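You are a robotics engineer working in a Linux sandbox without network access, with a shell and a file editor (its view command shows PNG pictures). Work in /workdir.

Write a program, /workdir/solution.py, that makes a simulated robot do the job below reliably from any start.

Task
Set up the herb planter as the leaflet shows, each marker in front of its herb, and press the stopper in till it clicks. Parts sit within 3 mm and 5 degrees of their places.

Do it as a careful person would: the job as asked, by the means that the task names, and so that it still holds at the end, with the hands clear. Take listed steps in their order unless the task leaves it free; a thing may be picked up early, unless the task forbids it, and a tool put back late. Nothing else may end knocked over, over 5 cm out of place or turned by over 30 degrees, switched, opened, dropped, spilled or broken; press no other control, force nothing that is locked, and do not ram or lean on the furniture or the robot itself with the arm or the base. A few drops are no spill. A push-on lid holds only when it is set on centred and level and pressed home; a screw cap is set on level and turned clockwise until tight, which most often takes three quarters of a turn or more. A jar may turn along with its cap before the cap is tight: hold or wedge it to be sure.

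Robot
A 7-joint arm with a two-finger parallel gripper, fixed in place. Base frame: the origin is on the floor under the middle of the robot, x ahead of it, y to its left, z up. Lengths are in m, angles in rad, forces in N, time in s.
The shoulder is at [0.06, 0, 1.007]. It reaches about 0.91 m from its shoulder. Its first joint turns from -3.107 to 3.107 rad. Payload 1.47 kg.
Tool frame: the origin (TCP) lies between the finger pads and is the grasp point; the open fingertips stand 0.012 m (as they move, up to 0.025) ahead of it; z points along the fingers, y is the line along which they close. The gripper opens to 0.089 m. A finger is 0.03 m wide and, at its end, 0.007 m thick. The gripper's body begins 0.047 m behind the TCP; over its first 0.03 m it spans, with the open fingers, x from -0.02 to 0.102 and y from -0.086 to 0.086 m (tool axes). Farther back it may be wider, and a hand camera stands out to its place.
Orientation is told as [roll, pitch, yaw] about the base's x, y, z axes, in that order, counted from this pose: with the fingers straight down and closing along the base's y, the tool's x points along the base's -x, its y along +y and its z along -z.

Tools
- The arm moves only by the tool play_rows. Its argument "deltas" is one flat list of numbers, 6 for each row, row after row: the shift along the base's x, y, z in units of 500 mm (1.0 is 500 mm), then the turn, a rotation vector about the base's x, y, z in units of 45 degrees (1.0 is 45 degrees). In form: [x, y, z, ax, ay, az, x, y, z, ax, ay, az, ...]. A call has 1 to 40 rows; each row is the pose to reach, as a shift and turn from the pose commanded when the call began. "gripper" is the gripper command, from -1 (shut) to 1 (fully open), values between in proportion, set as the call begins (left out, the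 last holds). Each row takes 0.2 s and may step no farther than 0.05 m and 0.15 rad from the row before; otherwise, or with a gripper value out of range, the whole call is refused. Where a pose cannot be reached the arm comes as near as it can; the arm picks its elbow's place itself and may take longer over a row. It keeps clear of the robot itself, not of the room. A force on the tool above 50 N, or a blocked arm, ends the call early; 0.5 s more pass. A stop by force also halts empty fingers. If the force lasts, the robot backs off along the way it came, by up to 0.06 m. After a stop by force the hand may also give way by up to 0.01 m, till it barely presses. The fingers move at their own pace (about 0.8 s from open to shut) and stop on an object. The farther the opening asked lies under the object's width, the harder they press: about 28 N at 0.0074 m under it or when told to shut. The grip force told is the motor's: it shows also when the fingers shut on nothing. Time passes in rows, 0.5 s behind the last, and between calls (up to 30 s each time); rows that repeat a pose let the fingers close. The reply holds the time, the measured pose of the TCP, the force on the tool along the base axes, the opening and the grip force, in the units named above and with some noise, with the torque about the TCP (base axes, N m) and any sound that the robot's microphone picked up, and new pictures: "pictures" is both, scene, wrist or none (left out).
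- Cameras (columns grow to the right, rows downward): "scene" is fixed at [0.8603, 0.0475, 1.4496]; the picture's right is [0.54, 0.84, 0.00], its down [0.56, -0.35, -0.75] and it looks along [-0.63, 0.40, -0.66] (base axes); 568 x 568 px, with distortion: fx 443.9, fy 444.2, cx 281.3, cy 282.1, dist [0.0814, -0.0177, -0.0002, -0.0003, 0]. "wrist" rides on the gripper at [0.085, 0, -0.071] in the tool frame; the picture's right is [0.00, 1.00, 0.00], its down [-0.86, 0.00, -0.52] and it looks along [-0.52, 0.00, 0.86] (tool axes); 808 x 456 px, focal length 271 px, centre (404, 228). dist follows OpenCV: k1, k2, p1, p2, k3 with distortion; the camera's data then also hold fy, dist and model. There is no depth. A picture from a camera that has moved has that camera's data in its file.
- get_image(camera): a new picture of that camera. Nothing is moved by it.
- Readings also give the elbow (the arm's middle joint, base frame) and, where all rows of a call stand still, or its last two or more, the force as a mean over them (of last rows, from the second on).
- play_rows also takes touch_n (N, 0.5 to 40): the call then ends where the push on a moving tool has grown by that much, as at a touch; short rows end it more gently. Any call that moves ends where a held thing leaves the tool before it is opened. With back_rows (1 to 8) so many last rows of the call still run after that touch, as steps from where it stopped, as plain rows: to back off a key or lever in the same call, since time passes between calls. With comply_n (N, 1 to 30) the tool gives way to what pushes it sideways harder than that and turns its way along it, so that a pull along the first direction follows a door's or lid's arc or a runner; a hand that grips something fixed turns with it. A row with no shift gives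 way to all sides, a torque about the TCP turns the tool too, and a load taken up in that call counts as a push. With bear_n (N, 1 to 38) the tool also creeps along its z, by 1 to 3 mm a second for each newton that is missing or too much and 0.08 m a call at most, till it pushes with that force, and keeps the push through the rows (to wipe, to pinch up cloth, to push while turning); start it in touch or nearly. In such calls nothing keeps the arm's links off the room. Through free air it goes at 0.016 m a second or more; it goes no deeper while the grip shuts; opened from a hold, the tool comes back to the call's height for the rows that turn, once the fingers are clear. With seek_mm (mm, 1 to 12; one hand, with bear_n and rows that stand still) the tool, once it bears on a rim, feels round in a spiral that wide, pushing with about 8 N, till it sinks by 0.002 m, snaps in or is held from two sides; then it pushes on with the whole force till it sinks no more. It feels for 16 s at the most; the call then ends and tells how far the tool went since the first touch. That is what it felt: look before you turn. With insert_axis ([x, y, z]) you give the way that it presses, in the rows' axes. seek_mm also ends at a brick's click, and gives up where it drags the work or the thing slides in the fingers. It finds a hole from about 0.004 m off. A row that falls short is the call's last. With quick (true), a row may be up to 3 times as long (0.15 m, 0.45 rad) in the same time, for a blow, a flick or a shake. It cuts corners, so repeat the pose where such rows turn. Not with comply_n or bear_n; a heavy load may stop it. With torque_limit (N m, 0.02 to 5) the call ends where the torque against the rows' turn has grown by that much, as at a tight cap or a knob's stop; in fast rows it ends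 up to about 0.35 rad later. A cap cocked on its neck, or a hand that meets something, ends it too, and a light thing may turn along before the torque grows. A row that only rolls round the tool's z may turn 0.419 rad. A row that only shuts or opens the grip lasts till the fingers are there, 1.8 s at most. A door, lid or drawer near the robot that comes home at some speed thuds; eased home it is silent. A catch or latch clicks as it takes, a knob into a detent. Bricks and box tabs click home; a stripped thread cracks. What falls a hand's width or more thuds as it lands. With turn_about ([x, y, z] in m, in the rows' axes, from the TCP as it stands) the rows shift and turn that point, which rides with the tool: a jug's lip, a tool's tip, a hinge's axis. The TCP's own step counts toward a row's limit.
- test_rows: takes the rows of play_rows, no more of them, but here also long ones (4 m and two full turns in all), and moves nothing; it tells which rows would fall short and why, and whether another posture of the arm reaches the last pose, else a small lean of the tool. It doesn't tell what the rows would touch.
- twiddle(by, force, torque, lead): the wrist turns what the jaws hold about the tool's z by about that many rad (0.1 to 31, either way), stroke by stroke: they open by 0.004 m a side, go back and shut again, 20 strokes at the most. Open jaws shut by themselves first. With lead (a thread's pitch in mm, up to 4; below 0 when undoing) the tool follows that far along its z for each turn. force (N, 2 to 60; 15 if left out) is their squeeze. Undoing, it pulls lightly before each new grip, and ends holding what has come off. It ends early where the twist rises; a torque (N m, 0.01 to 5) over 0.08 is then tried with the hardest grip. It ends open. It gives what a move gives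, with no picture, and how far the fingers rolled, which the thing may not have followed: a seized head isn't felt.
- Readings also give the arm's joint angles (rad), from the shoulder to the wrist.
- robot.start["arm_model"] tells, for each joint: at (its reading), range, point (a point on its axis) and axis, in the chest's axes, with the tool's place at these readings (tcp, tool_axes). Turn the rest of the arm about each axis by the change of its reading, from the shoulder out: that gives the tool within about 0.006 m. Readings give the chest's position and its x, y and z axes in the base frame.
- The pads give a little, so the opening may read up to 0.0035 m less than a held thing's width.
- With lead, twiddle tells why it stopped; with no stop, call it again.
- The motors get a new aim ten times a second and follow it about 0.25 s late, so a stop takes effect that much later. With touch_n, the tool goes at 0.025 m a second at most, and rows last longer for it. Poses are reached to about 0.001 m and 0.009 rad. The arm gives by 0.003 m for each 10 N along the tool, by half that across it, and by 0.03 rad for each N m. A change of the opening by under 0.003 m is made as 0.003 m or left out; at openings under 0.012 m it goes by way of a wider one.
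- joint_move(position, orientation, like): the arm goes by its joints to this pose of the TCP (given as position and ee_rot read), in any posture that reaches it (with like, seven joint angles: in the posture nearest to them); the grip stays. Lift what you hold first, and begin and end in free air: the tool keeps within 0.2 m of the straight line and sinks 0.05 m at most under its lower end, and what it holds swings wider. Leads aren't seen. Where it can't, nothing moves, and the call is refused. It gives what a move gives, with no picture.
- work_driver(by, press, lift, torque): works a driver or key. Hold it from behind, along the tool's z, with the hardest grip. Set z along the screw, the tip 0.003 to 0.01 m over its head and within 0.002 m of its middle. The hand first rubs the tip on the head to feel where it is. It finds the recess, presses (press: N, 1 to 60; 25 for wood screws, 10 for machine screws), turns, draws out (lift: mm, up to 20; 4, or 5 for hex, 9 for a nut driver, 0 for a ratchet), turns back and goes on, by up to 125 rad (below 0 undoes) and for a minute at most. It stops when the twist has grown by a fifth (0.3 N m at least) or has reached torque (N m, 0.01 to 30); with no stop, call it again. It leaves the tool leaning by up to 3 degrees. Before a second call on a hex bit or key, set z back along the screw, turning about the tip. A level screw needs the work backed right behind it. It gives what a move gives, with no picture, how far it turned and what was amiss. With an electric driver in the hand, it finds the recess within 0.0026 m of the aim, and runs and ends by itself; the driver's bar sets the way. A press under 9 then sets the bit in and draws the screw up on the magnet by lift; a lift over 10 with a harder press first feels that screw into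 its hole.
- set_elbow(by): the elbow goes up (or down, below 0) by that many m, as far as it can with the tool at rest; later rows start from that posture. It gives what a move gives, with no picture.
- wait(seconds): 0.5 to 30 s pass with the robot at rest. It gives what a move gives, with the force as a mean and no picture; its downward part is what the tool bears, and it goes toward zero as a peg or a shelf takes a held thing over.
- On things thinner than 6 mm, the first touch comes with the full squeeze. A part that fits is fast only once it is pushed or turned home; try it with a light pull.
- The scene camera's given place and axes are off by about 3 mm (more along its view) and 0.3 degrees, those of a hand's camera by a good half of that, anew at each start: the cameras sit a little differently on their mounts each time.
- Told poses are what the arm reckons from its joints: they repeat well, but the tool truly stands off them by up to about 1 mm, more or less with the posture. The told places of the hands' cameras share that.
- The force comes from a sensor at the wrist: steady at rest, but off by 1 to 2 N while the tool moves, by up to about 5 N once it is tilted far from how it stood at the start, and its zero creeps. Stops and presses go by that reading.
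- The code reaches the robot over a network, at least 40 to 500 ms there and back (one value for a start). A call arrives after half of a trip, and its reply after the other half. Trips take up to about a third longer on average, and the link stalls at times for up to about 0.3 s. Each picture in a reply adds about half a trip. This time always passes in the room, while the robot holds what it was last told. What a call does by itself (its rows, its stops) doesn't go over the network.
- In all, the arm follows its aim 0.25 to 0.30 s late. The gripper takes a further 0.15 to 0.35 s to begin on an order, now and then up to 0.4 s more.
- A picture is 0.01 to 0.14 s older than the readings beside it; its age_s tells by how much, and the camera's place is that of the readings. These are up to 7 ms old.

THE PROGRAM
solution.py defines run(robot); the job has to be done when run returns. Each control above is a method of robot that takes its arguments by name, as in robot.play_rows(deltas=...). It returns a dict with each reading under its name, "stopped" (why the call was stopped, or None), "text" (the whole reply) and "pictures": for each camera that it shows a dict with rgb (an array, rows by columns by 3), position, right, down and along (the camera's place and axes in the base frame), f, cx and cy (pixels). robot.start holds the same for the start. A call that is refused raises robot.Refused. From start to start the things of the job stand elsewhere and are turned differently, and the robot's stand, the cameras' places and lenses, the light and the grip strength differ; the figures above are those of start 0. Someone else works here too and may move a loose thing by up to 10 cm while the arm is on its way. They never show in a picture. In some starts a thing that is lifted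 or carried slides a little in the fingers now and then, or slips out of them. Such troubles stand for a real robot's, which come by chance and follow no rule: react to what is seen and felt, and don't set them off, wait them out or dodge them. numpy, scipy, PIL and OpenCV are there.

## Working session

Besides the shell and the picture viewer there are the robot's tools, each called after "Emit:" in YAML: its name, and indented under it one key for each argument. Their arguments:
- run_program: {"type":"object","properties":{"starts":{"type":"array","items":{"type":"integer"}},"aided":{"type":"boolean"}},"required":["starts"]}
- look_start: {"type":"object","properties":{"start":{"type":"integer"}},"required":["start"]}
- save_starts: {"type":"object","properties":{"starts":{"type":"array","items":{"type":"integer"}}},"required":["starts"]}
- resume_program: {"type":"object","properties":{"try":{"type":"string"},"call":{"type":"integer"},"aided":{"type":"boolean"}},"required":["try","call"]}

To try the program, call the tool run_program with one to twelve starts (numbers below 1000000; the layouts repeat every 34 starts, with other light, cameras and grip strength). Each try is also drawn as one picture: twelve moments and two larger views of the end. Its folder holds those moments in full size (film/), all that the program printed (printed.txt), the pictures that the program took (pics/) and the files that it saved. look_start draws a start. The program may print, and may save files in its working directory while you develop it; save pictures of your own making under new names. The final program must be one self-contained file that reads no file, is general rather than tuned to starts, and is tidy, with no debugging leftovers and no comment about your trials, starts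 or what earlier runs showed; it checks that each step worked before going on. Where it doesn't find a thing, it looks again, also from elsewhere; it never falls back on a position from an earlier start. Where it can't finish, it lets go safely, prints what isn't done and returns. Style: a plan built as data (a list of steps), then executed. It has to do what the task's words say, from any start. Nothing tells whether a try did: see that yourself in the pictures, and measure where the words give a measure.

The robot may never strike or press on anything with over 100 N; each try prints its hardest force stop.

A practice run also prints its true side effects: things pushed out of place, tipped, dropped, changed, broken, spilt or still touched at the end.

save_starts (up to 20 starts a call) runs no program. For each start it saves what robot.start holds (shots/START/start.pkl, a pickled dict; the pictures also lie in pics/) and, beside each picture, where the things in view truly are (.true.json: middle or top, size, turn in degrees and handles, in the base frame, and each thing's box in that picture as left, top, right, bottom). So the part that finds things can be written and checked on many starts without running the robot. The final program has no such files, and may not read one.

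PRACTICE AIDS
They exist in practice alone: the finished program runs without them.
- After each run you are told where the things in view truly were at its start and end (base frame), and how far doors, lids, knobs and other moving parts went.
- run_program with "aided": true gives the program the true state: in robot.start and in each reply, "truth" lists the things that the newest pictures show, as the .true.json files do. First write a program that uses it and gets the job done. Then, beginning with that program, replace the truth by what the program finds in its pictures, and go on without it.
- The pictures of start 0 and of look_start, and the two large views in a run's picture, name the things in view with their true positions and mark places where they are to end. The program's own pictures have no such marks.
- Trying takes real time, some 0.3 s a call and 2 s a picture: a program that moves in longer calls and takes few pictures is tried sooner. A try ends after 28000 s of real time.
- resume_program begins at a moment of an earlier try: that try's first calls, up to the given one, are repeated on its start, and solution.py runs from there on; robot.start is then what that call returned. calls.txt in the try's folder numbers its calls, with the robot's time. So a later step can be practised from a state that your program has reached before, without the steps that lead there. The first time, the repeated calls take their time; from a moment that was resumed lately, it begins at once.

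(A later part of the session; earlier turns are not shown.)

```bash
cd /workdir && cat src/c_vision.py src/d_arm.py
```

```text
# ---------------------------------------------------------------- pictures
# Colours are boxes in (log R/G, log B/G, log brightness), all counted from the table's own colour.

COLOURS = {
    'table': ((-0.09, 0.07), (-0.07, 0.10), (-1.2, 1.0)),
    'green': ((-0.10, 0.11), (-0.34, -0.13), (-1.0, 1.2)),
    'white': ((0.10, 0.25), (-0.25, -0.08), (0.2, 3.0)),
    'paper': ((0.08, 0.28), (-0.28, -0.07), (-0.6, 3.0)),
    'pale': ((0.09, 0.33), (-0.25, -0.07), (-0.5, 3.0)),
    'grey': ((0.05, 0.19), (-0.14, -0.02), (-1.1, 0.6)),
    'black': ((0.00, 0.22), (-0.16, 0.03), (-4.0, -0.3)),
    'shade': ((-1.0, 1.0), (-1.0, 1.0), (-4.0, -1.2)),
    'dim': ((-0.1, 0.3), (-0.25, 0.1), (-4.0, -0.65)),
    'brown': ((0.18, 0.48), (-0.42, -0.14), (-2.4, -0.25)),
    'red': ((0.50, 2.00), (-0.35, 0.15), (-1.5, 0.6)),
    'orange': ((0.50, 1.10), (-1.30, -0.42), (-1.2, 0.8)),
    'blue': ((-0.40, 0.03), (0.13, 0.60), (-1.4, 0.5)),
    'purple': ((0.30, 0.80), (0.06, 0.60), (-1.2, 0.6)),
    'yellow': ((0.15, 0.50), (-1.60, -0.68), (-1.4, 0.8)),
    'dark leaves': ((-0.25, 0.04), (-0.55, -0.13), (-1.8, -0.1)),
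    'purple leaves': ((0.30, 0.85), (-0.02, 0.45), (-2.0, -0.2)),
    'golden leaves': ((0.00, 0.22), (-1.20, -0.40), (-1.4, 0.6)),
}
GAMMA = 2.2


def log_colours(rgb):
    logs = np.log(cv2.GaussianBlur(rgb.astype(np.float32), (0, 0), 0.9) + 6)
    return np.stack([logs[..., 0] - logs[..., 1], logs[..., 2] - logs[..., 1], logs.mean(2)], -1)


def table_tint(rgb):
    """The table's colour in an overview: it is the bluest large area."""
    pixels = log_colours(rgb)[::4, ::4].reshape(-1, 3)
    pixels = pixels[pixels[:, 2] > 3.7]
    blueness = pixels[:, 1] - pixels[:, 0]
    return np.median(pixels[blueness > np.percentile(blueness, 95) - 0.1], 0)


def camera_pose(picture):
    axes = np.transpose([picture[name] for name in ('right', 'down', 'along')])
    return pose(picture['position'], Rotation.from_matrix(axes).as_rotvec())


class View:
    """One picture, with its camera and the solids that stand in front of the scene."""

    def __init__(self, picture, tint, screens=()):
        self.lens = picture
        self.told = self.camera = camera_pose(picture)
        self.screens = list(screens)
        self.image = cv2.GaussianBlur(picture['rgb'].astype(np.float32) ** GAMMA, (0, 0), 0.7)
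        self.size = np.array(self.image.shape[1::-1])
        self.colours = log_colours(picture['rgb']) - tint.astype(np.float32)
        table = norm(self.colours[::4, ::4, :2]) < 0.06
        if table.mean() > 0.03:
            self.colours[..., 2] -= np.median(self.colours[::4, ::4, 2][table])
        self.masks = {}

    @property
    def eye(self):
        return self.camera[:3, 3]

    def mask(self, colour):
        if colour not in self.masks:
            low, high = np.transpose(COLOURS[colour])
            self.masks[colour] = cv2.inRange(self.colours, low, high) > 0
        return self.masks[colour]

    def project(self, points, camera=None):
        camera = self.camera if camera is None else camera
        local = (points - camera[:3, 3]) @ camera[:3, :3]
        xy = local[..., :2] / np.maximum(local[..., 2:], 1e-4)
        lens = self.lens
        if 'dist' in lens:
            square = np.minimum((xy ** 2).sum(-1, keepdims=True), 2.0)
            xy = xy * (1 + square * (lens['dist'][0] + square * lens['dist'][1]))
        return xy * (lens['f'], lens.get('fy', lens['f'])) + (lens['cx'], lens['cy'])

    def framed(self, pixels, margin=1):
        return ((pixels > margin) & (pixels < self.size - 1 - margin)).all(-1)

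    def sees(self, points, others=(), margin=0.0015):
        return self.framed(self.project(points), 4) & unhidden(self.eye, points, [*self.screens, *others], margin)

    def shows(self, points, colour):
        """For each point: whether it has this colour, and whether it is in the picture at all."""
        pixels = self.project(points)
        u, v = np.moveaxis(np.clip(pixels + 0.5, 0, self.size - 1).astype(int), -1, 0)
        return self.mask(colour)[v, u], self.framed(pixels) & self.open[v, u]

    @property
    def open(self):
        """The pixels that no screen covers."""
        if 'open' not in self.masks:
            mask = np.ones(self.image.shape[:2], np.uint8)
            for solid in self.screens:
                pixels = self.project(solid.surface(0.02))
                cv2.fillConvexPoly(mask, cv2.convexHull(np.clip(pixels, -3e4, 3e4).astype(np.int32)), 0)
            self.masks['open'] = mask > 0
        return self.masks['open']

    def edge_offsets(self, pixels, normals, reach, shading):
        """How far along each normal the clearest edge lies (pixels), and how clear it is."""
        steps = np.arange(-reach - 1, reach + 1.01, 0.25)
        lines = pixels[:, None] + steps[:, None] * normals[:, None]
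        beside = normals[:, None, ::-1] * (-1, 1)
        values = sum(cv2.remap(self.image, (lines + k * beside).astype(np.float32), None, cv2.INTER_LINEAR)
                     for k in (-1.2, 0, 1.2)) / 3
        change, level = values[:, 4:] - values[:, :-4], values[:, 2:-2] + 1
        hue = level.mean(1, keepdims=True) / norm(level.mean(1))[:, None, None]
        bright = (change * hue).sum(-1)
        strength = np.hypot(shading * bright, 2.5 * norm(change - bright[..., None] * hue))
        clarity = strength / (GAMMA * norm(level) * (1 + 40 / norm(level ** (1 / GAMMA))))
        before, here, after = strength[:, :-2], strength[:, 1:-1], strength[:, 2:]
        peaks = np.where((here >= before) & (here > after), clarity[:, 1:-1], 0)
        steps = steps[3:-3]
        best = np.arange(len(pixels)), np.argmax(peaks * (1 - 0.5 * (steps / steps[-1]) ** 2), 1)
        bend = np.minimum(before - 2 * here + after, -1e-9)[best]
        return steps[best[1]] + np.clip(0.125 * (before - after)[best] / bend, -0.2, 0.2), peaks[best]


# ---------------------------------------------------------------- finding parts by colour

def colour_scores(views, model, attitude, places, probe, others=(), samples=70, doubt=0.15):
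    """How well the model, in this attitude at each of these places, matches the colours (1 at best)."""
    rows = model.outline[::1 + len(model.outline) // (8 * samples)]
    point, first, second = (rows[:, k:k + 3] @ attitude[:3, :3].T for k in (0, 6, 9))
    out = (first + second) / norm(first + second)[:, None]
    total, weight = np.zeros(len(places)), np.zeros(len(places))
    for view in views:
        towards = view.eye - places
        front = [towards @ n.T > (n * point).sum(1) for n in (first, second)]
        rim = front[0] ^ front[1]
        used = np.flatnonzero(rim.any(0))
        if not len(used):
            continue
        used = used[::1 + len(used) // samples]
        groups = [(point[used] - probe * out[used], model.colour, True, rim[:, used]),
                  (point[used] + probe * out[used], model.colour, False, rim[:, used])]
        if not model.hollow or lean_of(attitude) < 0.3:
            groups += [(spots @ attitude[:3, :3].T, colour, wanted, np.ones((1, len(spots)), bool))
                       for spots, colour, wanted in model.spots]
        score, cover = 1.0, 1.0
        for points, colour, wanted, counted in groups:
            found, seen = view.shows(places[:, None] + points, colour)
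            seen = seen & counted
            score = score * ((found == wanted) & seen).sum(1) / np.maximum(seen.sum(1), 1)
            cover = np.minimum(cover, seen.sum(1) / np.maximum(counted.sum(1), 1))
        trust = cover ** 3 * (towards[:, 2] / norm(towards)) ** 2 / norm(towards)
        trust *= unhidden(view.eye, places + attitude[:3, :3] @ model.anchor, others)
        total += trust * score
        weight += trust
    return total / (weight + doubt)


def grid(centre, radius, step):
    """Level places around a centre."""
    steps = np.arange(-np.ceil(radius / step), np.ceil(radius / step) + 1) * step
    offsets = np.stack(np.meshgrid(steps, steps, [0.0]), -1).reshape(-1, 3)
    return centre + offsets[norm(offsets) <= radius + step / 2]


def distinct(matches, spacing=0.03):
    """The matches (score, pose), best first, without those that lie close to a better one."""
    kept = []
    for score, T in sorted(matches, key=by_score, reverse=True):
        if all(apart(T, other) > spacing for _, other in kept):
            kept.append((score, T))
    return kept


def search(views, model, rest, centre, radius, count=1, others=()):
    """The best matches (score, pose) of a part that rests like `rest`, within a radius of centre."""
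    size = norm(model.outline[:, :3] @ rest[:2, :3].T).max()
    symmetry = model.symmetry if lean_of(rest) < 0.1 else 1
    step = 1.5 * model.probe
    turns = int(np.ceil(2 * np.pi / symmetry * size / (1.5 * step))) if symmetry else 1
    stride = 2 * np.pi / max(symmetry, 1) / turns
    anchor = apply(rest, model.anchor)
    seeds = grid(np.array([centre[0], centre[1], anchor[2]]), radius + norm(anchor[:2] - rest[:2, 3]), step)
    votes = np.sum([(found & seen, seen) for found, seen in (v.shows(seeds, model.colour) for v in views)], 0)
    seeds = seeds[votes[0] > 0.3 * votes[1]]
    seeds = seeds[np.any([unhidden(view.eye, seeds, others) for view in views], 0)]
    matches = []
    for angle in np.arange(turns) * stride if len(seeds) else ():
        attitude = yawed(angle) @ rest
        places = seeds - attitude[:3, :3] @ model.anchor
        if len(places) > 300:
            places = places[np.argsort(-colour_scores(views, model, attitude, places, model.probe, (), 12))[:200]]
        scores = colour_scores(views, model, attitude, places, model.probe, others)
        for _ in range(count + 1):
            best = scores.argmax()
            matches.append((scores[best], places[best], angle))
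            scores = np.where(norm(places - places[best]) < 0.03, -1, scores)
    refined = []
    for score, place, angle in sorted(matches, key=by_score, reverse=True)[:4 * count + 4]:
        for scale in (0.5, 0.25):
            places = grid(place, 2 * scale * step, scale * step)
            angles = angle + stride * scale * np.array((-1, 0, 1) if symmetry else (0,))
            scores = np.array([colour_scores(views, model, yawed(a) @ rest, places, model.probe * (0.5 + scale), others)
                               for a in angles])
            a, p = np.unravel_index(scores.argmax(), scores.shape)
            score, place, angle = scores[a, p], places[p], angles[a]
        T = yawed(angle) @ rest
        T[:3, 3] = place
        refined.append((score, T))
    return distinct(refined)[:count]


def has_colours(views, model, T, others):
    """Whether the part's telling colour shows where it should, as far as that place is in sight."""
    points, colour = next((spot[:2] for spot in model.spots if spot[2]), ([model.anchor], model.colour))
    points = apply(T, points)
    shown = np.concatenate([view.shows(points, colour)[0][view.sees(points, others, 0)] for view in views])
    return len(shown) > 0 and shown.mean() > 0.25


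def socket_contrast(view, planter):
    """How much brighter the float socket's rim is than its inside, or None where it is out of sight."""
    contrasts = []
    for centre in grid(np.array([*FLOAT_HOLE, 0.0175]), 0.002, 0.001):
        rings = apply(planter, [centre + spokes(32) * radius for radius in (0.0135, 0.0100)])
        if view.sees(rings, placed(PLANTER.solids[:4], planter), 0).mean() < 0.95:
            return None
        light = cv2.remap(view.colours[..., 2], view.project(rings).astype(np.float32), None, cv2.INTER_LINEAR)
        contrasts.append((light[0] - light[1]).mean())
    return max(contrasts)


# ---------------------------------------------------------------- fitting edges

def visible_edges(view, model, T, others):
    """Points and directions of the model's edges that this view should show."""
    rows = model.edges
    point = apply(T, rows[:, :3])
    along, first, second = (rows[:, k:k + 3] @ T[:3, :3].T for k in (3, 6, 9))
    front = [((view.eye - point) * n).sum(1) > 0 for n in (first, second)]
    shown = (front[0] ^ front[1]) | (front[0] & front[1] & (rows[:, 12] > 0))
    point, along = point[shown], along[shown]
    seen = view.sees(point, others)
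    for solid in model.solids:
        solid = solid.at(T)
        seen &= ~solid.hides(view.eye, point, 0.001) | (solid.distance(point) < 0.001)
    return point[seen], along[seen]


def measure_edges(view, model, T, others, reach):
    """Edge points, the normals of their images, where the picture has them, and how clearly."""
    point, along = visible_edges(view, model, T, others)
    if not len(point):
        return point, np.zeros((0, 2)), np.zeros((0, 2)), np.zeros(0)
    pixels = view.project(point)
    tangent = view.project(point + 1e-4 * along) - pixels
    normals = tangent[:, ::-1] * (1, -1) / (norm(tangent)[:, None] + 1e-12)
    offsets, strength = view.edge_offsets(pixels, normals, reach, model.shading)
    return point, normals, pixels + offsets[:, None] * normals, np.clip(strength / 0.02 - 0.7, 0, 1)


@dataclass
class Fit:
    pose: np.ndarray
    quality: float       # the share of the expected edge points that the pictures bear out
    points: int
    mount: np.ndarray    # correction of the camera's place on the hand


LEVEL = (0.01, 0.01, 0, 0, 0, 0.1)
FREE = (0.01, 0.01, 0.01, 0.3, 0.3, 0.3)
FIXED = (0,) * 6
WIDE = (6, 4, 2.5, 2, 2)         # how far edges are sought in each round of a fit, in pixels


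def fit(views, model, start, freedom=LEVEL, frame=None, others=(), reaches=WIDE, mount=FIXED):
    """Fits the model's edges to the views.

    freedom holds the expected shifts and turns from `start` along the axes of `frame` (level, if left
    out), and mount those of the camera.
    """
    frame = pose(start[:3, 3]) if frame is None else frame
    spread = np.array([*freedom, *mount])
    free = np.flatnonzero(spread)
    local = inverse(frame) @ start
    x = np.zeros(12)

    def unpack(x):
        return frame @ pose(x[:3], x[3:6]) @ local, pose(x[6:9], x[9:])

    def errors(x, data):
        T, shift = unpack(x)
        return np.concatenate([((view.project(apply(T, point), camera @ shift) - found) * normals).sum(1)
                               for view, camera, (point, normals, found, _) in zip(views, cameras, data)])

    cameras = [view.camera for view in views]
    for reach in reaches:
        T, shift = unpack(x)
        data = []
        for view, camera in zip(views, cameras):
            view.camera = camera @ shift
            point, *rest = measure_edges(view, model, T, others, reach)
            view.camera = camera
            data.append((apply(inverse(T), point), *rest))
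        clear = np.concatenate([d[3] for d in data])
        error = errors(x, data)
        slopes = np.transpose([(errors(x + 1e-5 * np.eye(12)[k], data) - error) / 1e-5 for k in free])
        step = np.zeros(len(free))
        for _ in range(8 if len(free) else 0):
            weight = clear / (1 + ((error + slopes @ step) / (0.2 * reach + 0.1)) ** 2)
            step = -np.linalg.solve(slopes.T * weight @ slopes + np.diag(spread[free] ** -2),
                                    slopes.T @ (weight * error) + x[free] / spread[free] ** 2)
        x[free] += step
    T, shift = unpack(x)
    tolerance = np.concatenate([0.5 + 0.0003 * view.lens['f'] / norm(apply(T, d[0]) - view.eye) for view, d in zip(views, data)])
    quality = (clear * (np.abs(errors(x, data)) < tolerance)).sum() / max(len(clear), 1)
    return Fit(T, quality, len(clear), shift)


def equivalent(model, T, like):
    """Of the poses in which the part looks the same as in T, the one nearest to `like`."""
    relative = inverse(T) @ like
    spin = np.arctan2(relative[1, 0] - relative[0, 1], relative[0, 0] + relative[1, 1])
    if model.symmetry:
        spin = np.round(spin * model.symmetry / (2 * np.pi)) * 2 * np.pi / model.symmetry
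    return T @ yawed(spin)


def likeness_of(views, model, T):
    return colour_scores(views, model, T, T[None, :3, 3], model.probe, doubt=1e-6)[0] / model.likeness


def recognise(views, model, guess, radius, others=(), freedom=LEVEL):
    """The fit of a part that rests like its guessed pose and within a radius of it, or None."""
    fits = [fit(views, model, guess, freedom, others=others, reaches=reaches) for reaches in ((2.5, 2, 2), WIDE)]
    best = max(fits, key=lambda seen: seen.quality)
    if best.quality > 0.75 and best.points >= 24:
        return best
    fits = [best] + [fit(views, model, equivalent(model, T, guess), freedom, others=others)
                     for score, T in search(views, model, guess, guess[:3, 3], radius, 2, others)
                     if score > 0.5 * model.likeness]
    fits = [seen for seen in fits if seen.quality > 0.5 and seen.points >= 12 and likeness_of(views, model, seen.pose) > 0.7]
    return max(fits, key=lambda seen: seen.quality + 0.15 * (apart(seen.pose, guess) < 0.005), default=None)


def identify(views, model, anchor, others):
    """The fit of a part in any attitude whose anchor is near this point, or None.  Needs views from several sides."""
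    matches = []
    for tilt in (0,) if model is DECK else np.radians((0, 30, 60, 90, 120, 180)):
        attitude = pose(turn=(tilt, 0, 0))
        for rise in model.probe * np.arange(-3, 4):
            rest = raised(attitude, anchor[2] + rise - apply(attitude, model.anchor)[2])
            matches += search(views, model, rest, anchor, 0.025, 1, others)
    fits = [fit(views, model, T, FREE, others=others, reaches=(9, *WIDE))
            for _, T in sorted(matches, key=by_score, reverse=True)[:10]]
    fits = [(seen.quality + 0.1 * likeness_of(views, model, seen.pose), seen) for seen in fits
            if seen.quality > 0.5 and seen.points >= 30 and likeness_of(views, model, seen.pose) > 0.5]
    return max(fits, key=by_score, default=(0, None))[1]
# ---------------------------------------------------------------- the hand and the arm

CAMERA = pose((0.085, 0, -0.0705)) @ pitched(-np.arcsin(0.5166)) @ yawed(np.pi / 2)
WRIST = pose((0, 0, -0.25))
DOWN = pitched(np.pi)
FULL_OPENING = 0.089
SHOULDER = np.array([0.06, 0.0])
LOW_ELBOW = 1.15
ROBOT_SOLIDS = [cylinder(0.075, 0.6, 1.1, *SHOULDER), cylinder(0.035, 0.6, 1.8, -0.10, 0.17)]


class Trouble(Exception):
    """Something did not go as it should; the step may be tried again."""


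def fingertip(opening):
    """How far the fingertips stand ahead of the TCP."""
    return np.interp(opening, (0, 0.0175, 0.031, 0.045, 0.058, 0.071, 0.089),
                     (0.0245, 0.0254, 0.025, 0.0237, 0.0216, 0.0185, 0.0124))


def finger_solids(opening):
    """The fingers, their links and the palm, in the tool frame."""
    tip, solids = fingertip(opening), [box(0.042, 0.09, -0.075, -0.047)]
    for thickness, near, far in ((0.0075, 0, 0.018), (0.013, 0.018, 0.039), (0.021, 0.039, 0.052),
                                 (0.032, 0.052, 0.061), (0.046, 0.061, 0.085)):
        solids += [box(0.031, thickness, tip - far, tip - near, y=side * (opening + thickness) / 2) for side in (-1, 1)]
    return solids


@lru_cache(None)
def hand_points(opening):
    """Points on the whole hand, with its camera and the wrist, in the tool frame."""
    body = [box(0.042, 0.06, -0.105, -0.052, x=0.083), box(0.08, 0.024, -0.15, -0.08, x=0.045),
            box(0.07, 0.115, -0.12, -0.065), cylinder(0.05, -0.30, -0.12)]
    return np.vstack([s.surface(0.008) for s in finger_solids(opening)] + [s.surface(0.022) for s in body])


def in_sight(tool, points, solids):
    """The share of the points that the hand's camera would see from this pose."""
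    camera = tool @ CAMERA
    local = apply(inverse(camera), points)
    framed = (np.abs(local[:, :2]) < local[:, 2:] * (1.4, 0.8)).all(1)
    return (framed & unhidden(camera[:3, 3], points, solids)).mean()


def polar(tool):
    """Radius, bearing, height, wrist twist and lean (three numbers) of a tool pose."""
    x, y = tool[:2, 3] - SHOULDER
    bearing, heading = np.arctan2(y, x), heading_of(tool)
    lean = turn_of(yawed(-heading) @ tool @ DOWN)
    return np.array([np.hypot(x, y), bearing, tool[2, 3], wrap(bearing - heading - np.pi), *lean])


def from_polar(radius, bearing, height, twist, *lean):
    place = (*(SHOULDER + radius * np.array([np.cos(bearing), np.sin(bearing)])), height)
    return pose(place, (0, 0, bearing - twist - np.pi)) @ pose(turn=lean or (0, 0, 0)) @ DOWN


def stride(a, b, shift, turn):
    """How many steps of this size lie between two poses in polar form."""
    d = b - a
    return max(norm([d[0], d[1] * max(a[0], b[0]), d[2]]) / shift, (abs(d[1] - d[3]) + norm(d[4:])) / turn,
               abs(d[3]) / turn)


class Chain:
    """The arm's kinematics, with the elbow kept up."""
    MOVING = [0, 1, 3, 4, 5, 6]

    def __init__(self, start):
        model, chest = start['arm_model'], np.array(start['chest position'])
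        self.rest = np.array(model['at'])
        self.points = np.array(model['point']) + chest
        self.axes = np.array(model['axis']) / norm(model['axis'])[:, None]
        self.tool = pose(model['tcp'] + chest, Rotation.from_matrix(np.transpose(model['tool_axes'])).as_rotvec())

    def forward(self, joints):
        """The tool's pose, and the point and the axis of each joint."""
        turns = Rotation.from_rotvec(self.axes * (joints - self.rest)[:, None]).as_matrix()
        T, points, axes = np.eye(4), [], []
        for point, axis, turn in zip(self.points, self.axes, turns):
            points.append(T[:3, :3] @ point + T[:3, 3])
            axes.append(T[:3, :3] @ axis)
            T[:3, :3] = T[:3, :3] @ turn
            T[:3, 3] = points[-1] - T[:3, :3] @ point
        return T @ self.tool, np.array(points), np.array(axes)

    def solve(self, tool):
        _, bearing, _, twist, *_ = polar(tool)
        joints = np.array([bearing, 0.3, 0, 1.7, 0, 1.1, twist])
        for _ in range(25):
            now, points, axes = self.forward(joints)
            error = np.r_[tool[:3, 3] - now[:3, 3], 0.3 * turn_of(tool @ inverse(now))]
            if norm(error) < 5e-4:
                return joints
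            slopes = np.hstack([np.cross(axes, now[:3, 3] - points), 0.3 * axes])[self.MOVING]
            step = np.linalg.solve(slopes @ slopes.T + 1e-4 * np.eye(6), slopes @ error)
            joints[self.MOVING] += step * min(1, 0.5 / np.abs(step).max())
        return None

    def strain(self, tool):
        """0 for an easy pose, up to about 1 near a limit of the arm, infinite beyond."""
        radius = polar(tool @ WRIST)[0]
        joints = self.solve(tool) if radius > 0.5 else self.rest
        if joints is None:
            return np.inf
        loads = np.maximum([(0.95 - joints[3]) / 0.33, (0.26 - radius) / 0.1, (abs(polar(tool)[3]) - 2.1) / 0.55], 0)
        return (loads ** 2).sum() if loads.max() < 1 else np.inf


class Arm:
    """The robot's controls, in terms of tool poses."""

    def __init__(self, robot):
        self.robot = robot
        self.chain = Chain(robot.start)
        self.bias = np.zeros(3)
        self.clicked = False
        self.take(robot.start)

    def take(self, reply):
        """Notes a reply's readings.  Positions are kept in step with the place told for the hand's camera."""
        self.tool = pose(reply['position'], Rotation.from_euler('xyz', reply['ee_rot']).as_rotvec()) @ DOWN
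        picture = (reply.get('pictures') or {}).get('wrist')
        if picture:
            seen = camera_pose(picture) @ inverse(CAMERA)
            self.bias = seen[:3, 3] - self.tool[:3, 3]
            self.tool[:3, :3] = seen[:3, :3]
        self.tool[:3, 3] += self.bias
        self.opening = reply['gripper_width']
        self.elbow = reply['elbow'][2]
        self.clicked |= 'snap' in reply.get('text', '')
        return reply

    def call(self, control, **arguments):
        try:
            return self.take(control(**arguments))
        except self.robot.Refused as refusal:
            raise Trouble(f'a move was refused: {refusal}') from None

    def play(self, start, poses, **options):
        rows = [np.r_[(T - start)[:3, 3] / 0.5, turn_of(T @ inverse(start)) / (np.pi / 4)] for T in poses]
        return self.call(self.robot.play_rows, deltas=np.concatenate(rows).tolist(), **options)

    def hold(self, rows=1, **options):
        return self.play(self.tool, [self.tool] * rows, **options)

    def set_opening(self, opening):
        self.hold(2, gripper=float(np.clip(2 * opening / FULL_OPENING - 1, -1, 1)))

    def follow(self, corners, pace=1.0):
        """Moves through these poses (in polar form), easing into each."""
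        poses, last = [self.tool], polar(self.tool)
        for corner in corners:
            steps = stride(last, corner, 0.030 * pace, 0.09 * pace)
            if steps > 0.005:
                shares = np.linspace(0, 1, int(np.ceil(steps)) + 2)[1:]
                poses += [from_polar(*(last + (corner - last) * s * s * (3 - 2 * s))) for s in shares]
                last = corner
        for first in range(0, len(poses) - 1, 24):
            reply = self.play(poses[first], poses[first + 1:first + 25])
            if reply['stopped']:
                raise Trouble(f'a move was stopped: {reply["stopped"]}')
        if apart(self.tool, poses[-1]) > 0.008 or norm(turn_of(self.tool @ inverse(poses[-1]))) > 0.06:
            raise Trouble('the arm fell short of its aim')

    def move(self, tool, pace=1.0):
        self.follow([polar(tool)], pace)

    def rise(self, height, step=0.012):
        """Goes straight up, gently at first."""
        shares = np.linspace(0, 1, int(np.ceil(2 * height / step)) + 2)[1:] ** 2
        reply = self.play(self.tool, [raised(self.tool, height * s) for s in shares])
        if reply['stopped']:
            raise Trouble(f'a move was stopped: {reply["stopped"]}')

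    def lower(self, depth, force, step=0.002):
        """Goes straight down, slowly at the end, until that depth or a touch with that force."""
        depths = [depth]
        while depths[0] > step:
            depths.insert(0, max(depths[0] - step * min(1 + 0.25 * max(len(depths) - 3, 0), 4), 1e-4))
        return self.play(self.tool, [raised(self.tool, -d) for d in depths[-40:]], touch_n=force)

    def push(self, force):
        """Presses straight down, slowly, up to that force."""
        self.play(self.tool, [raised(self.tool, -0.0012 * row) for row in range(1, 33)], touch_n=force)

    def lift_elbow(self):
        if self.elbow < LOW_ELBOW:
            self.call(self.robot.set_elbow, by=0.3)

    def unwind(self, tool):
        """Goes to a pose in free air by the joints, into the posture with the elbow up."""
        angles = Rotation.from_matrix((tool @ DOWN)[:3, :3]).as_euler('xyz')
        self.call(self.robot.joint_move, position=tool[:3, 3].tolist(), orientation=angles.tolist(),
                  like=self.chain.solve(tool).tolist())

    def route(self, goal, points, solids, floor):
        """The lowest way to the goal that keeps these points of the tool clear of the solids and above a floor."""
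        start, end = polar(self.tool), polar(goal)
        lowest = max(floor - (apply(T, points)[:, 2].min() - T[2, 3]) for T in (self.tool, goal))
        ways = []
        for extra in (0, 0.02, 0.04, 0.07, 0.11, 0.16):
            for radius in (0.9, 0.66, 0.58, 0.50):
                height = max(lowest, min(start[2], end[2])) + extra
                over = [np.r_[c[:2], max(c[2], height), c[3:]] for c in (start, end)]
                inward = [np.r_[np.clip(c[0], 0.30, radius), c[1:]] for c in over]
                corners = [over[0], *inward, over[1]]
                poses = [from_polar(*c) for a, b in zip(corners, corners[1:])
                         for c in np.linspace(a, b, int(np.ceil(stride(a, b, 0.03, 0.2))) + 1)]
                room = min(gaps(apply(T, points), solids).min() for T in poses)
                if room > 0.003 and all(self.chain.strain(T) < np.inf for T in poses[:0:-2]):
                    if room > 0.014:
                        return corners + [end]
                    ways.append((room, corners + [end]))
        if not ways:
            raise Trouble('there is no clear way for the hand')
        return max(ways, key=by_score)[1]
```

```bash
cd /workdir && cat src/e_plan.py && sed -n 1,330p src/f_job.py
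```

```text
# ---------------------------------------------------------------- the plan

TILTS = np.radians([*range(-48, 49, 6), -90, 90])


@dataclass
class Grip:
    """Where the pads take a part, in the part's frame."""
    width: float                 # of the part between the pads
    low: float                   # the pads may touch it between these heights
    high: float
    at: tuple = (0, 0)
    turn: float = 0.0            # 0: the fingers close along the part's y
    breadth: float = 0.0         # of the faces that the pads touch
    cost: float = 0.0

    def holds(self):
        """Costs and poses of the part in the tool frame, with the tool leaning about the line that it closes along.

        A part that lies on its side needs a strong lean, and pads that reach only a little past its middle.
        """
        frame, tip = pose((*self.at, 0), (0, 0, self.turn)), fingertip(self.width)
        face = box(self.breadth + 1e-6, 1e-6, self.low, self.high).at(frame).surface(0.001)
        for tilt in TILTS:
            sin, cos = abs(np.sin(tilt)), np.cos(tilt)
            shifts = [(0, 0)]
            if sin > 0.6:
                shifts += [(0.012 * sin + 0.015 * cos - past, deeper) for past in (0.012, 0.006, 0.002)
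                           for deeper in (0, 0.006)]
            for aside, deeper in shifts:
                pads = pose((np.sign(tilt) * aside, 0, self.low - deeper + 0.012 * cos + 0.015 * sin), (0, tilt, 0))
                held = inverse(frame @ pads @ DOWN @ pose((0, 0, 0.012 - tip)))
                x, _, z = apply(held, face).T
                covered = face[(np.abs(x) < 0.0145) & (z < tip - 0.0005), 2]
                if len(covered) and np.ptp(covered) > 0.0055:
                    yield self.cost + 2.5 * abs(tilt) + 100 * (aside + deeper) + 0.5 * bool(aside), held


@dataclass
class Step:
    """A part and its seat, in the planter's frame: x towards the filler, y towards the deck's tab."""
    name: str
    model: Model
    seat: tuple
    depth: float                 # how far the part goes into its hole
    play: float                  # its room to each side in there
    grips: list
    rest: float = 0.0            # its height over the table as it comes
    hover: float = 0.0           # the height over the seat where it is lined up, if that is well above its hole
    host: str = None             # the earlier part that has its hole, if that part has play itself
    snaps: bool = False


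HERBS = [('rosemary', 'dark leaves', 'blue'), ('basil', 'purple leaves', 'purple'), ('thyme', 'golden leaves', 'yellow')]
TAB_GRIPS = [Grip(0.008, 0.016, 0.034, TAB, turn) for turn in (0, np.pi)]
MARKER_GRIPS = [Grip(0.040, 0.018, 0.036, turn=np.pi / 2, breadth=0.006), Grip(0.007, 0.018, 0.036, cost=1.0)]

PLAN = [
    Step('float', FLOAT, (*FLOAT_HOLE, 0.0045), 0.013, 0.0012, [Grip(0.006, 0.064, 0.088)]),
    Step('deck', DECK, (0, 0, 0.058), 0.007, 0.0016, TAB_GRIPS, hover=0.033),
    *[Step(f'{herb} cup', CUP, (*hole, 0.031), 0.040, 0.002, [Grip(0.055, 0.040, 0.052)])
      for (herb, _, _), hole in zip(HERBS, CUP_HOLES)],
    *[Step(f'{herb} seedling', seedling(leaves), (*hole, 0.035), 0.048, 0.0024, [Grip(0.036, 0.042, 0.058)])
      for (herb, leaves, _), hole in zip(HERBS, CUP_HOLES)],
    *[Step(f'{herb} marker', marker(colour), (*slot, 0.057), 0.014, 0.0008, MARKER_GRIPS, rest=0.004)
      for (herb, _, colour), slot in zip(HERBS, MARKER_SLOTS)],
    Step('filler neck', NECK, (*FILLER_HOLE, 0.061), 0.010, 0.0009, [Grip(0.034, 0.012, 0.024)]),
    Step('stopper', STOPPER, (*FILLER_HOLE, 0.080), 0.006, 0.0009, [Grip(0.032, 0.008, 0.017)],
         host='filler neck', snaps=True),
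]
STEPS = {step.name: step for step in PLAN}


# ---------------------------------------------------------------- looking around

CARRY_Z = TABLE_Z + 0.117        # what travels stays above the tallest loose part
DECK_Z = TABLE_Z + 0.071
DECK_FIT = (0.01, 0.01, 0.0005, 0.002, 0.002, 0.1)
MOUNT_ERROR = (0.002, 0.002, 0.004, 0.005, 0.005, 0.005)
SURVEY = np.radians((-50, -20, 10, 40))


def survey_pose(bearing, twist):
    return from_polar(0.52, np.clip(bearing, -1.9, 1.9), TABLE_Z + 0.32, twist)


def levelled(T, height):
    return pose((*T[:2, 3], height), (0, 0, heading_of(T)))


def resting(model, tilt, support):
    """A pose of the part, tipped by this angle, on a surface at this height."""
    attitude = pose(turn=(tilt, 0, 0))
    return raised(attitude, support - extent(placed(model.solids, attitude))[0])


class Bench:
    """What is known of the things on the table, and the ways to learn more."""

    def __init__(self, robot):
        self.arm = Arm(robot)
        self.mount = np.eye(4)
        self.tint = table_tint(robot.start['pictures']['wrist']['rgb'])
        self.planter = None
        self.leaflet = None
        self.loose = {}          # name: pose
        self.lost = {}           # name: the place where it was last known to be
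        self.holders = {}        # name: solid
        self.overview = []       # the views of the first survey
        self.vacated = []        # the solids of the parts, as they stood before they were taken
        self.fitted = {}         # name: pose in the planter's frame
        self.load = None         # the step whose part is in the fingers
        self.held = None         # that part's pose in the tool frame

    def solids(self, without=()):
        """Everything that stands in the way, but for the named things."""
        solids = ROBOT_SOLIDS + list(self.holders.values())
        poses = dict(self.loose)
        if self.leaflet is not None:
            solids += placed(LEAFLET.solids, self.leaflet)
        if self.planter is not None:
            poses.update({name: self.planter @ T for name, T in self.fitted.items()})
            solids += [] if 'planter' in without else placed(PLANTER.solids, self.planter)
        for name in sorted(poses.keys() - set(without)):
            solids += placed(STEPS[name].model.solids, poses[name])
        return solids

    def load_solids(self, tool):
        return placed(self.load.model.solids, tool @ self.held) if self.load else []

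    def moving_points(self):
        """Points on the hand and on what it holds, in the tool frame."""
        return np.vstack([hand_points(round(self.arm.opening, 3))]
                         + [solid.surface(0.012) for solid in self.load_solids(np.eye(4))])

    def travel(self, goal):
        floor = CARRY_Z if apart(goal, self.arm.tool) > 0.03 else 0
        self.arm.follow(self.arm.route(goal, self.moving_points(), self.solids(), floor), 0.8 if self.load else 1.1)

    def view_of(self, picture):
        tool = camera_pose(picture) @ inverse(CAMERA)
        view = View(picture, self.tint, placed(finger_solids(self.arm.opening), tool))
        view.camera = view.told @ self.mount
        return view

    def picture(self):
        return self.arm.hold(pictures='wrist')['pictures']['wrist']

    def look(self):
        return self.view_of(self.picture())

    def look_at(self, points, height, without=(), tried=()):
        """Takes a picture from where these points show best, and from elsewhere than the views already tried."""
        points = points[::1 + len(points) // 60]
        solids, body, now = self.solids(), self.moving_points(), polar(self.arm.tool)
        lean = now[4:] if self.load else (0, 0, 0)
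        screens = finger_solids(self.arm.opening) + self.load_solids(np.eye(4))
        others = [solid for solid in self.solids(without) if solid.distance(points).min() < 0.15]
        choices = []
        for place in grid(points.mean(0), 0.13, 0.065):
            radius, bearing = polar(pose(place))[:2]
            for twist in np.radians(range(-120, 121, 30)):
                tool = from_polar(np.clip(radius, 0.30, 0.64), bearing, TABLE_Z + height, twist, *lean)
                eye = (tool @ CAMERA)[:3, 3]
                cost = norm(eye - points).mean() + 0.02 * abs(twist - now[3])
                cost += sum(np.exp(-norm(eye - view.eye) / 0.08) for view in tried)
                choices.append((cost - in_sight(tool, points, placed(screens, tool) + others), tool))
        for _, tool in sorted(choices, key=by_score):
            if gaps(apply(tool, body), solids).min() > 0.02 and self.arm.chain.strain(tool) < 1:
                self.travel(tool)
                return self.look()
        raise Trouble('there is no place to look from')

    def look_around(self, centre, radius, height, count):
        """Views of a stretch of the table from several sides."""
        views = []
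        for _ in range(count):
            views.append(self.look_at(grid(centre, radius, radius / 3), height, tried=views))
        return views

    def sweep(self, bearing, twist):
        """Pictures of the table to both sides of a bearing, from high up."""
        pictures = []
        for offset in SURVEY * np.sign(twist):
            self.travel(survey_pose(bearing + offset, twist))
            pictures.append(self.picture())
        self.tint = np.median([table_tint(picture['rgb']) for picture in pictures], 0)
        return [self.view_of(picture) for picture in pictures]

    def spot(self, views, model, centre, radius, rest=0.0):
        """The rough pose of an upright thing that looks like this model and is not yet known, or None."""
        matches = search(views, model, pose((0, 0, TABLE_Z + rest)), centre, radius, 1, self.solids())
        return next((T for score, T in matches if score > model.likeness), None)

    def note(self, step, T):
        self.loose[step.name] = T
        if step.rest and lean_of(T) < 0.1 and abs(T[2, 3] - TABLE_Z - step.rest) < 0.002:
            self.holders[step.name] = HOLDER.at(T)

    def survey(self):
        """Looks over the whole table, and notes where everything stands."""
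        views = [View(picture, table_tint(picture['rgb'])) for picture in self.arm.robot.start['pictures'].values()]
        glimpse = self.spot(views, PLANTER, (0.3, 0.1), 0.8)
        bearing = polar(self.arm.tool if glimpse is None else glimpse)[1]
        self.arm.unwind(survey_pose(bearing + SURVEY[0], np.pi / 2))
        for turn, shift in enumerate((0, 0, -0.9, 1.1)):
            bearing = bearing if self.planter is None else polar(self.planter)[1] - shift
            self.take_stock(self.sweep(bearing + shift, np.pi / 2 * (-1) ** turn))
            if self.planter is not None and (turn or self.leaflet is not None and len(self.loose) == len(PLAN)):
                return
        raise Trouble('the planter is nowhere to be seen')

    def take_stock(self, views):
        """Adds the things that these views show to those already known."""
        self.overview += views
        if self.planter is None:
            self.planter = self.spot(views, PLANTER, (0.3, 0.1), 0.8)
        if self.planter is None:
            return
        centre = self.planter[:3, 3]
        if self.leaflet is None:
            T = self.spot(views, LEAFLET, centre, 0.45)
            if T is not None:
                self.leaflet = fit(views, LEAFLET, T, (0.03, 0.03, 0, 0, 0, 0.1), reaches=(12, 8, 5, 3)).pose
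        for step in PLAN:
            T = None if step.name in self.loose else self.spot(views, step.model, centre, 0.7, step.rest)
            if T is not None:
                self.note(step, T)

    def calibrate(self):
        """Finds how the camera truly sits on the hand, by viewing the deck from all sides."""
        self.find(STEPS['deck'])
        radius, bearing = polar(self.loose['deck'])[:2]
        views = []
        for twist in np.array((2.3, 0.8, -0.8, -2.3)) * np.sign(polar(self.arm.tool)[3]):
            self.travel(from_polar(np.clip(radius, 0.34, 0.55), bearing, TABLE_Z + 0.19, twist) @ pose((0.025, 0, 0)))
            views.append(self.look())
        seen = recognise(views[-1:], DECK, self.loose['deck'], 0.13, freedom=(0.01, 0.01, 0.003, 0.005, 0.005, 0.1))
        if not seen:
            self.lose('deck')
            raise Trouble('the deck is not where it was')
        self.loose['deck'] = levelled(seen.pose, TABLE_Z)
        seen = fit(views, DECK, self.loose['deck'], (0.01, 0.01, 0, 0.001, 0.001, 0.1),
                   reaches=(9, 6, 4, 2.5, 2, 2), mount=MOUNT_ERROR)
        if seen.quality < 0.85:
            raise Trouble('the views of the deck do not agree')
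        self.mount = self.mount @ seen.mount
        self.loose['deck'] = levelled(seen.pose, TABLE_Z)

    def lose(self, name):
        self.lost[name] = self.loose.pop(name)[:3, 3]

    def find(self, step):
        """Makes sure that a part's place is known, looking farther and farther afield."""
        if step.name in self.loose:
            return
        centre = np.array([*self.lost.get(step.name, self.planter[:3, 3])[:2], TABLE_Z + 0.03])
        bearing = polar(self.planter)[1]
        if step.name in self.lost and self.pick_out(step, self.look_around(centre, 0.13, 0.22, 3), centre, 0.22):
            return
        for shift, twist in ((0, np.pi / 2), (0, -np.pi / 2), (-0.9, np.pi / 2), (0.9, -np.pi / 2)):
            if self.pick_out(step, self.sweep(bearing + shift, twist), centre, 0.8):
                return
        raise Trouble(f'the {step.name} is nowhere to be seen')

    def pick_out(self, step, views, centre, radius):
        """Looks closely at the best matches for a part in these views; whether one of them is that part."""
        model, matches = step.model, []
        for tilt in (0,) if model is DECK else (0, np.pi / 2):
            table = resting(model, tilt, TABLE_Z + (0 if tilt else step.rest))
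            matches += search(views, model, table, centre, radius, 2, self.solids())
            matches += search(views, model, resting(model, tilt, DECK_Z), self.planter[:3, 3], 0.14, 1, self.solids())
        for score, T in distinct(matches)[:3]:
            if score > 0.25 * model.likeness:
                anchor = apply(T, model.anchor)
                close = self.look_around(anchor, max(model.size, 0.03), anchor[2] - TABLE_Z + 0.13, 3)
                seen = identify(close, model, anchor, self.solids())
                if seen:
                    self.note(step, levelled(seen.pose, seen.pose[2, 3]) if lean_of(seen.pose) < 0.05 else seen.pose)
                    return True
        return False

    def track_planter(self, view, radius=0.13):
        """Updates the planter's pose from a picture, by its deck once that is on; whether it was seen."""
        others = self.solids(['planter', 'deck']) + self.load_solids(self.arm.tool)
        if 'deck' in self.fitted:
            deck = self.fitted['deck']
            seen = recognise([view], DECK, levelled(self.planter, TABLE_Z) @ deck, radius, others, DECK_FIT)
        else:
            deck = np.eye(4)
            seen = recognise([view], PLANTER, self.planter, radius, others)
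        if seen:
            self.planter = seen.pose @ inverse(deck)
        return seen is not None

    def view_planter(self, height=0.22):
        """Looks at the planter, from one place after another, until it is seen."""
        views = []
        for attempt in range(4):
            rim = PLANTER.outline[PLANTER.outline[:, 2] > 0.03, :3] + 0.008 * UP
            views.append(self.look_at(apply(self.planter, rim), height + 0.04 * attempt, tried=views))
            if self.track_planter(views[-1], 0.13 * (1 + attempt)):
                return views[-1]
        raise Trouble('the planter is nowhere to be seen')

    def orient_planter(self):
        """Finds out which end of the planter has the float's socket."""
        views = []
        for _ in range(4):
            ends = [self.planter @ yawed(turn) for turn in (0, np.pi)]
            rims = np.vstack([apply(T, spokes(12) * 0.02 + (*FLOAT_HOLE, 0.02)) for T in ends])
            views.append(self.look_at(rims, 0.19, tried=views))
            view = views[-1] if self.track_planter(views[-1]) else self.view_planter()
            for turn in (0, np.pi):
                if (socket_contrast(view, self.planter @ yawed(turn)) or 0) > 0.16:
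                    self.planter = self.planter @ yawed(turn)
                    return
        raise Trouble("the planter's socket is not to be seen")

    def inspect(self, step, views):
        """Whether these views show a part properly in its seat; notes how it truly sits."""
        seat = pose(step.seat) @ yawed(heading_of(self.fitted[step.name]))
        others = self.solids([step.name])
        seen = fit(views, step.model, self.planter @ seat, (step.play, step.play, 0.002, 0.02, 0.02, 0.03), others=others)
        found = inverse(self.planter) @ seen.pose
        error = inverse(seat) @ found
        if (seen.quality < 0.55 or seen.points < 10 or not has_colours(views, step.model, seen.pose, others)
                or norm(error[:2, 3]) > step.play + 0.0015 or abs(error[2, 3]) > 0.0025 or lean_of(error) > 0.07):
            return False
        if step.model is not DECK:
            self.fitted[step.name] = found
        return True

    def confirm(self, step, views):
        """Whether a part is in its seat, by these views or by further ones."""
        views = list(views)
        top = step.model.edges[:, :3][step.model.edges[:, 2] + step.seat[2] > min(0.07, step.seat[2] + 0.015)]
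        for _ in range(3):
            if views and self.inspect(step, views):
                return True
            points = apply(self.planter @ self.fitted[step.name], top)
            views.append(self.look_at(points, 0.17, [step.name], views))
            self.track_planter(views[-1])
        return self.inspect(step, views)


# ---------------------------------------------------------------- choosing how to hold a part

MAX_LEAN = np.radians(55)
SPARES = ((0.020, 0.0), (0.010, 1.0))    # by how much the fingers stand wider on their way down, and its cost
LET_GO = 0.009                           # by how much they open to let a part go
NO_WAY = (np.inf, None)


def spins(model):
    count = model.symmetry or 24
    return [yawed(2 * np.pi * k / count) for k in range(count)]


def short_by(step, held, opening):
    """How far above its seat a part is when the fingertips come down beside its hole."""
    lowest = apply(inverse(held), [(x, 0, fingertip(opening)) for x in (-0.015, 0.015)])[:, 2].min()
    return max(step.depth - lowest, 0)


class Planner(Bench):
    """Weighs the ways to take a part and to put it down.  Each choice comes as (cost, pose of the part)."""

    def __init__(self, robot):
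        super().__init__(robot)
        self.failed = []         # tool poses at which something went wrong

    def best_of(self, step, choices, held, opening, watched):
        """The choice that leaves the hand most room, suits the arm and lets the camera see the watched points."""
        solids, hand, rough = self.solids([step.name]), hand_points(round(opening, 3)), []
        for cost, part in choices:
            tool = part @ inverse(held)
            if -tool[2, 2] < np.cos(MAX_LEAN):
                continue
            points = apply(tool, hand)
            room = gaps(points, solids) if points[:, 2].min() > TABLE_Z + 0.001 else np.zeros(1)
            if room.min() > 0.0005:
                cost += 3 * (np.maximum(1 - room / 0.016, 0) ** 2).sum()
                cost += 2 * (1 - in_sight(raised(tool, 0.04), watched, solids))
                alike = np.array([T[:3, 1] @ tool[:3, 1] for T in self.failed if apart(T, tool) < 0.05])
                rough.append((cost + (alike ** 8 * (3 + alike)).sum(), part, tool))
        best = NO_WAY
        for cost, part, tool in sorted(rough, key=by_score):
            if cost < best[0]:
                lifted = raised(tool, max(CARRY_Z - part[2, 3], 0.02))
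                best = min(best, (cost + max(map(self.arm.chain.strain, (tool, lifted))), part), key=by_score)
        return best

    def best_pick(self, step, held, opening):
        """The part where it is, spun as suits the hand."""
        part = self.loose[step.name]
        watched = apply(part, step.model.outline[::8, :3]) + 0.003 * UP
        return self.best_of(step, [(0, part @ spin) for spin in spins(step.model)], held, opening, watched)

    def seat_of(self, step):
        """A part's seat in the planter's frame."""
```

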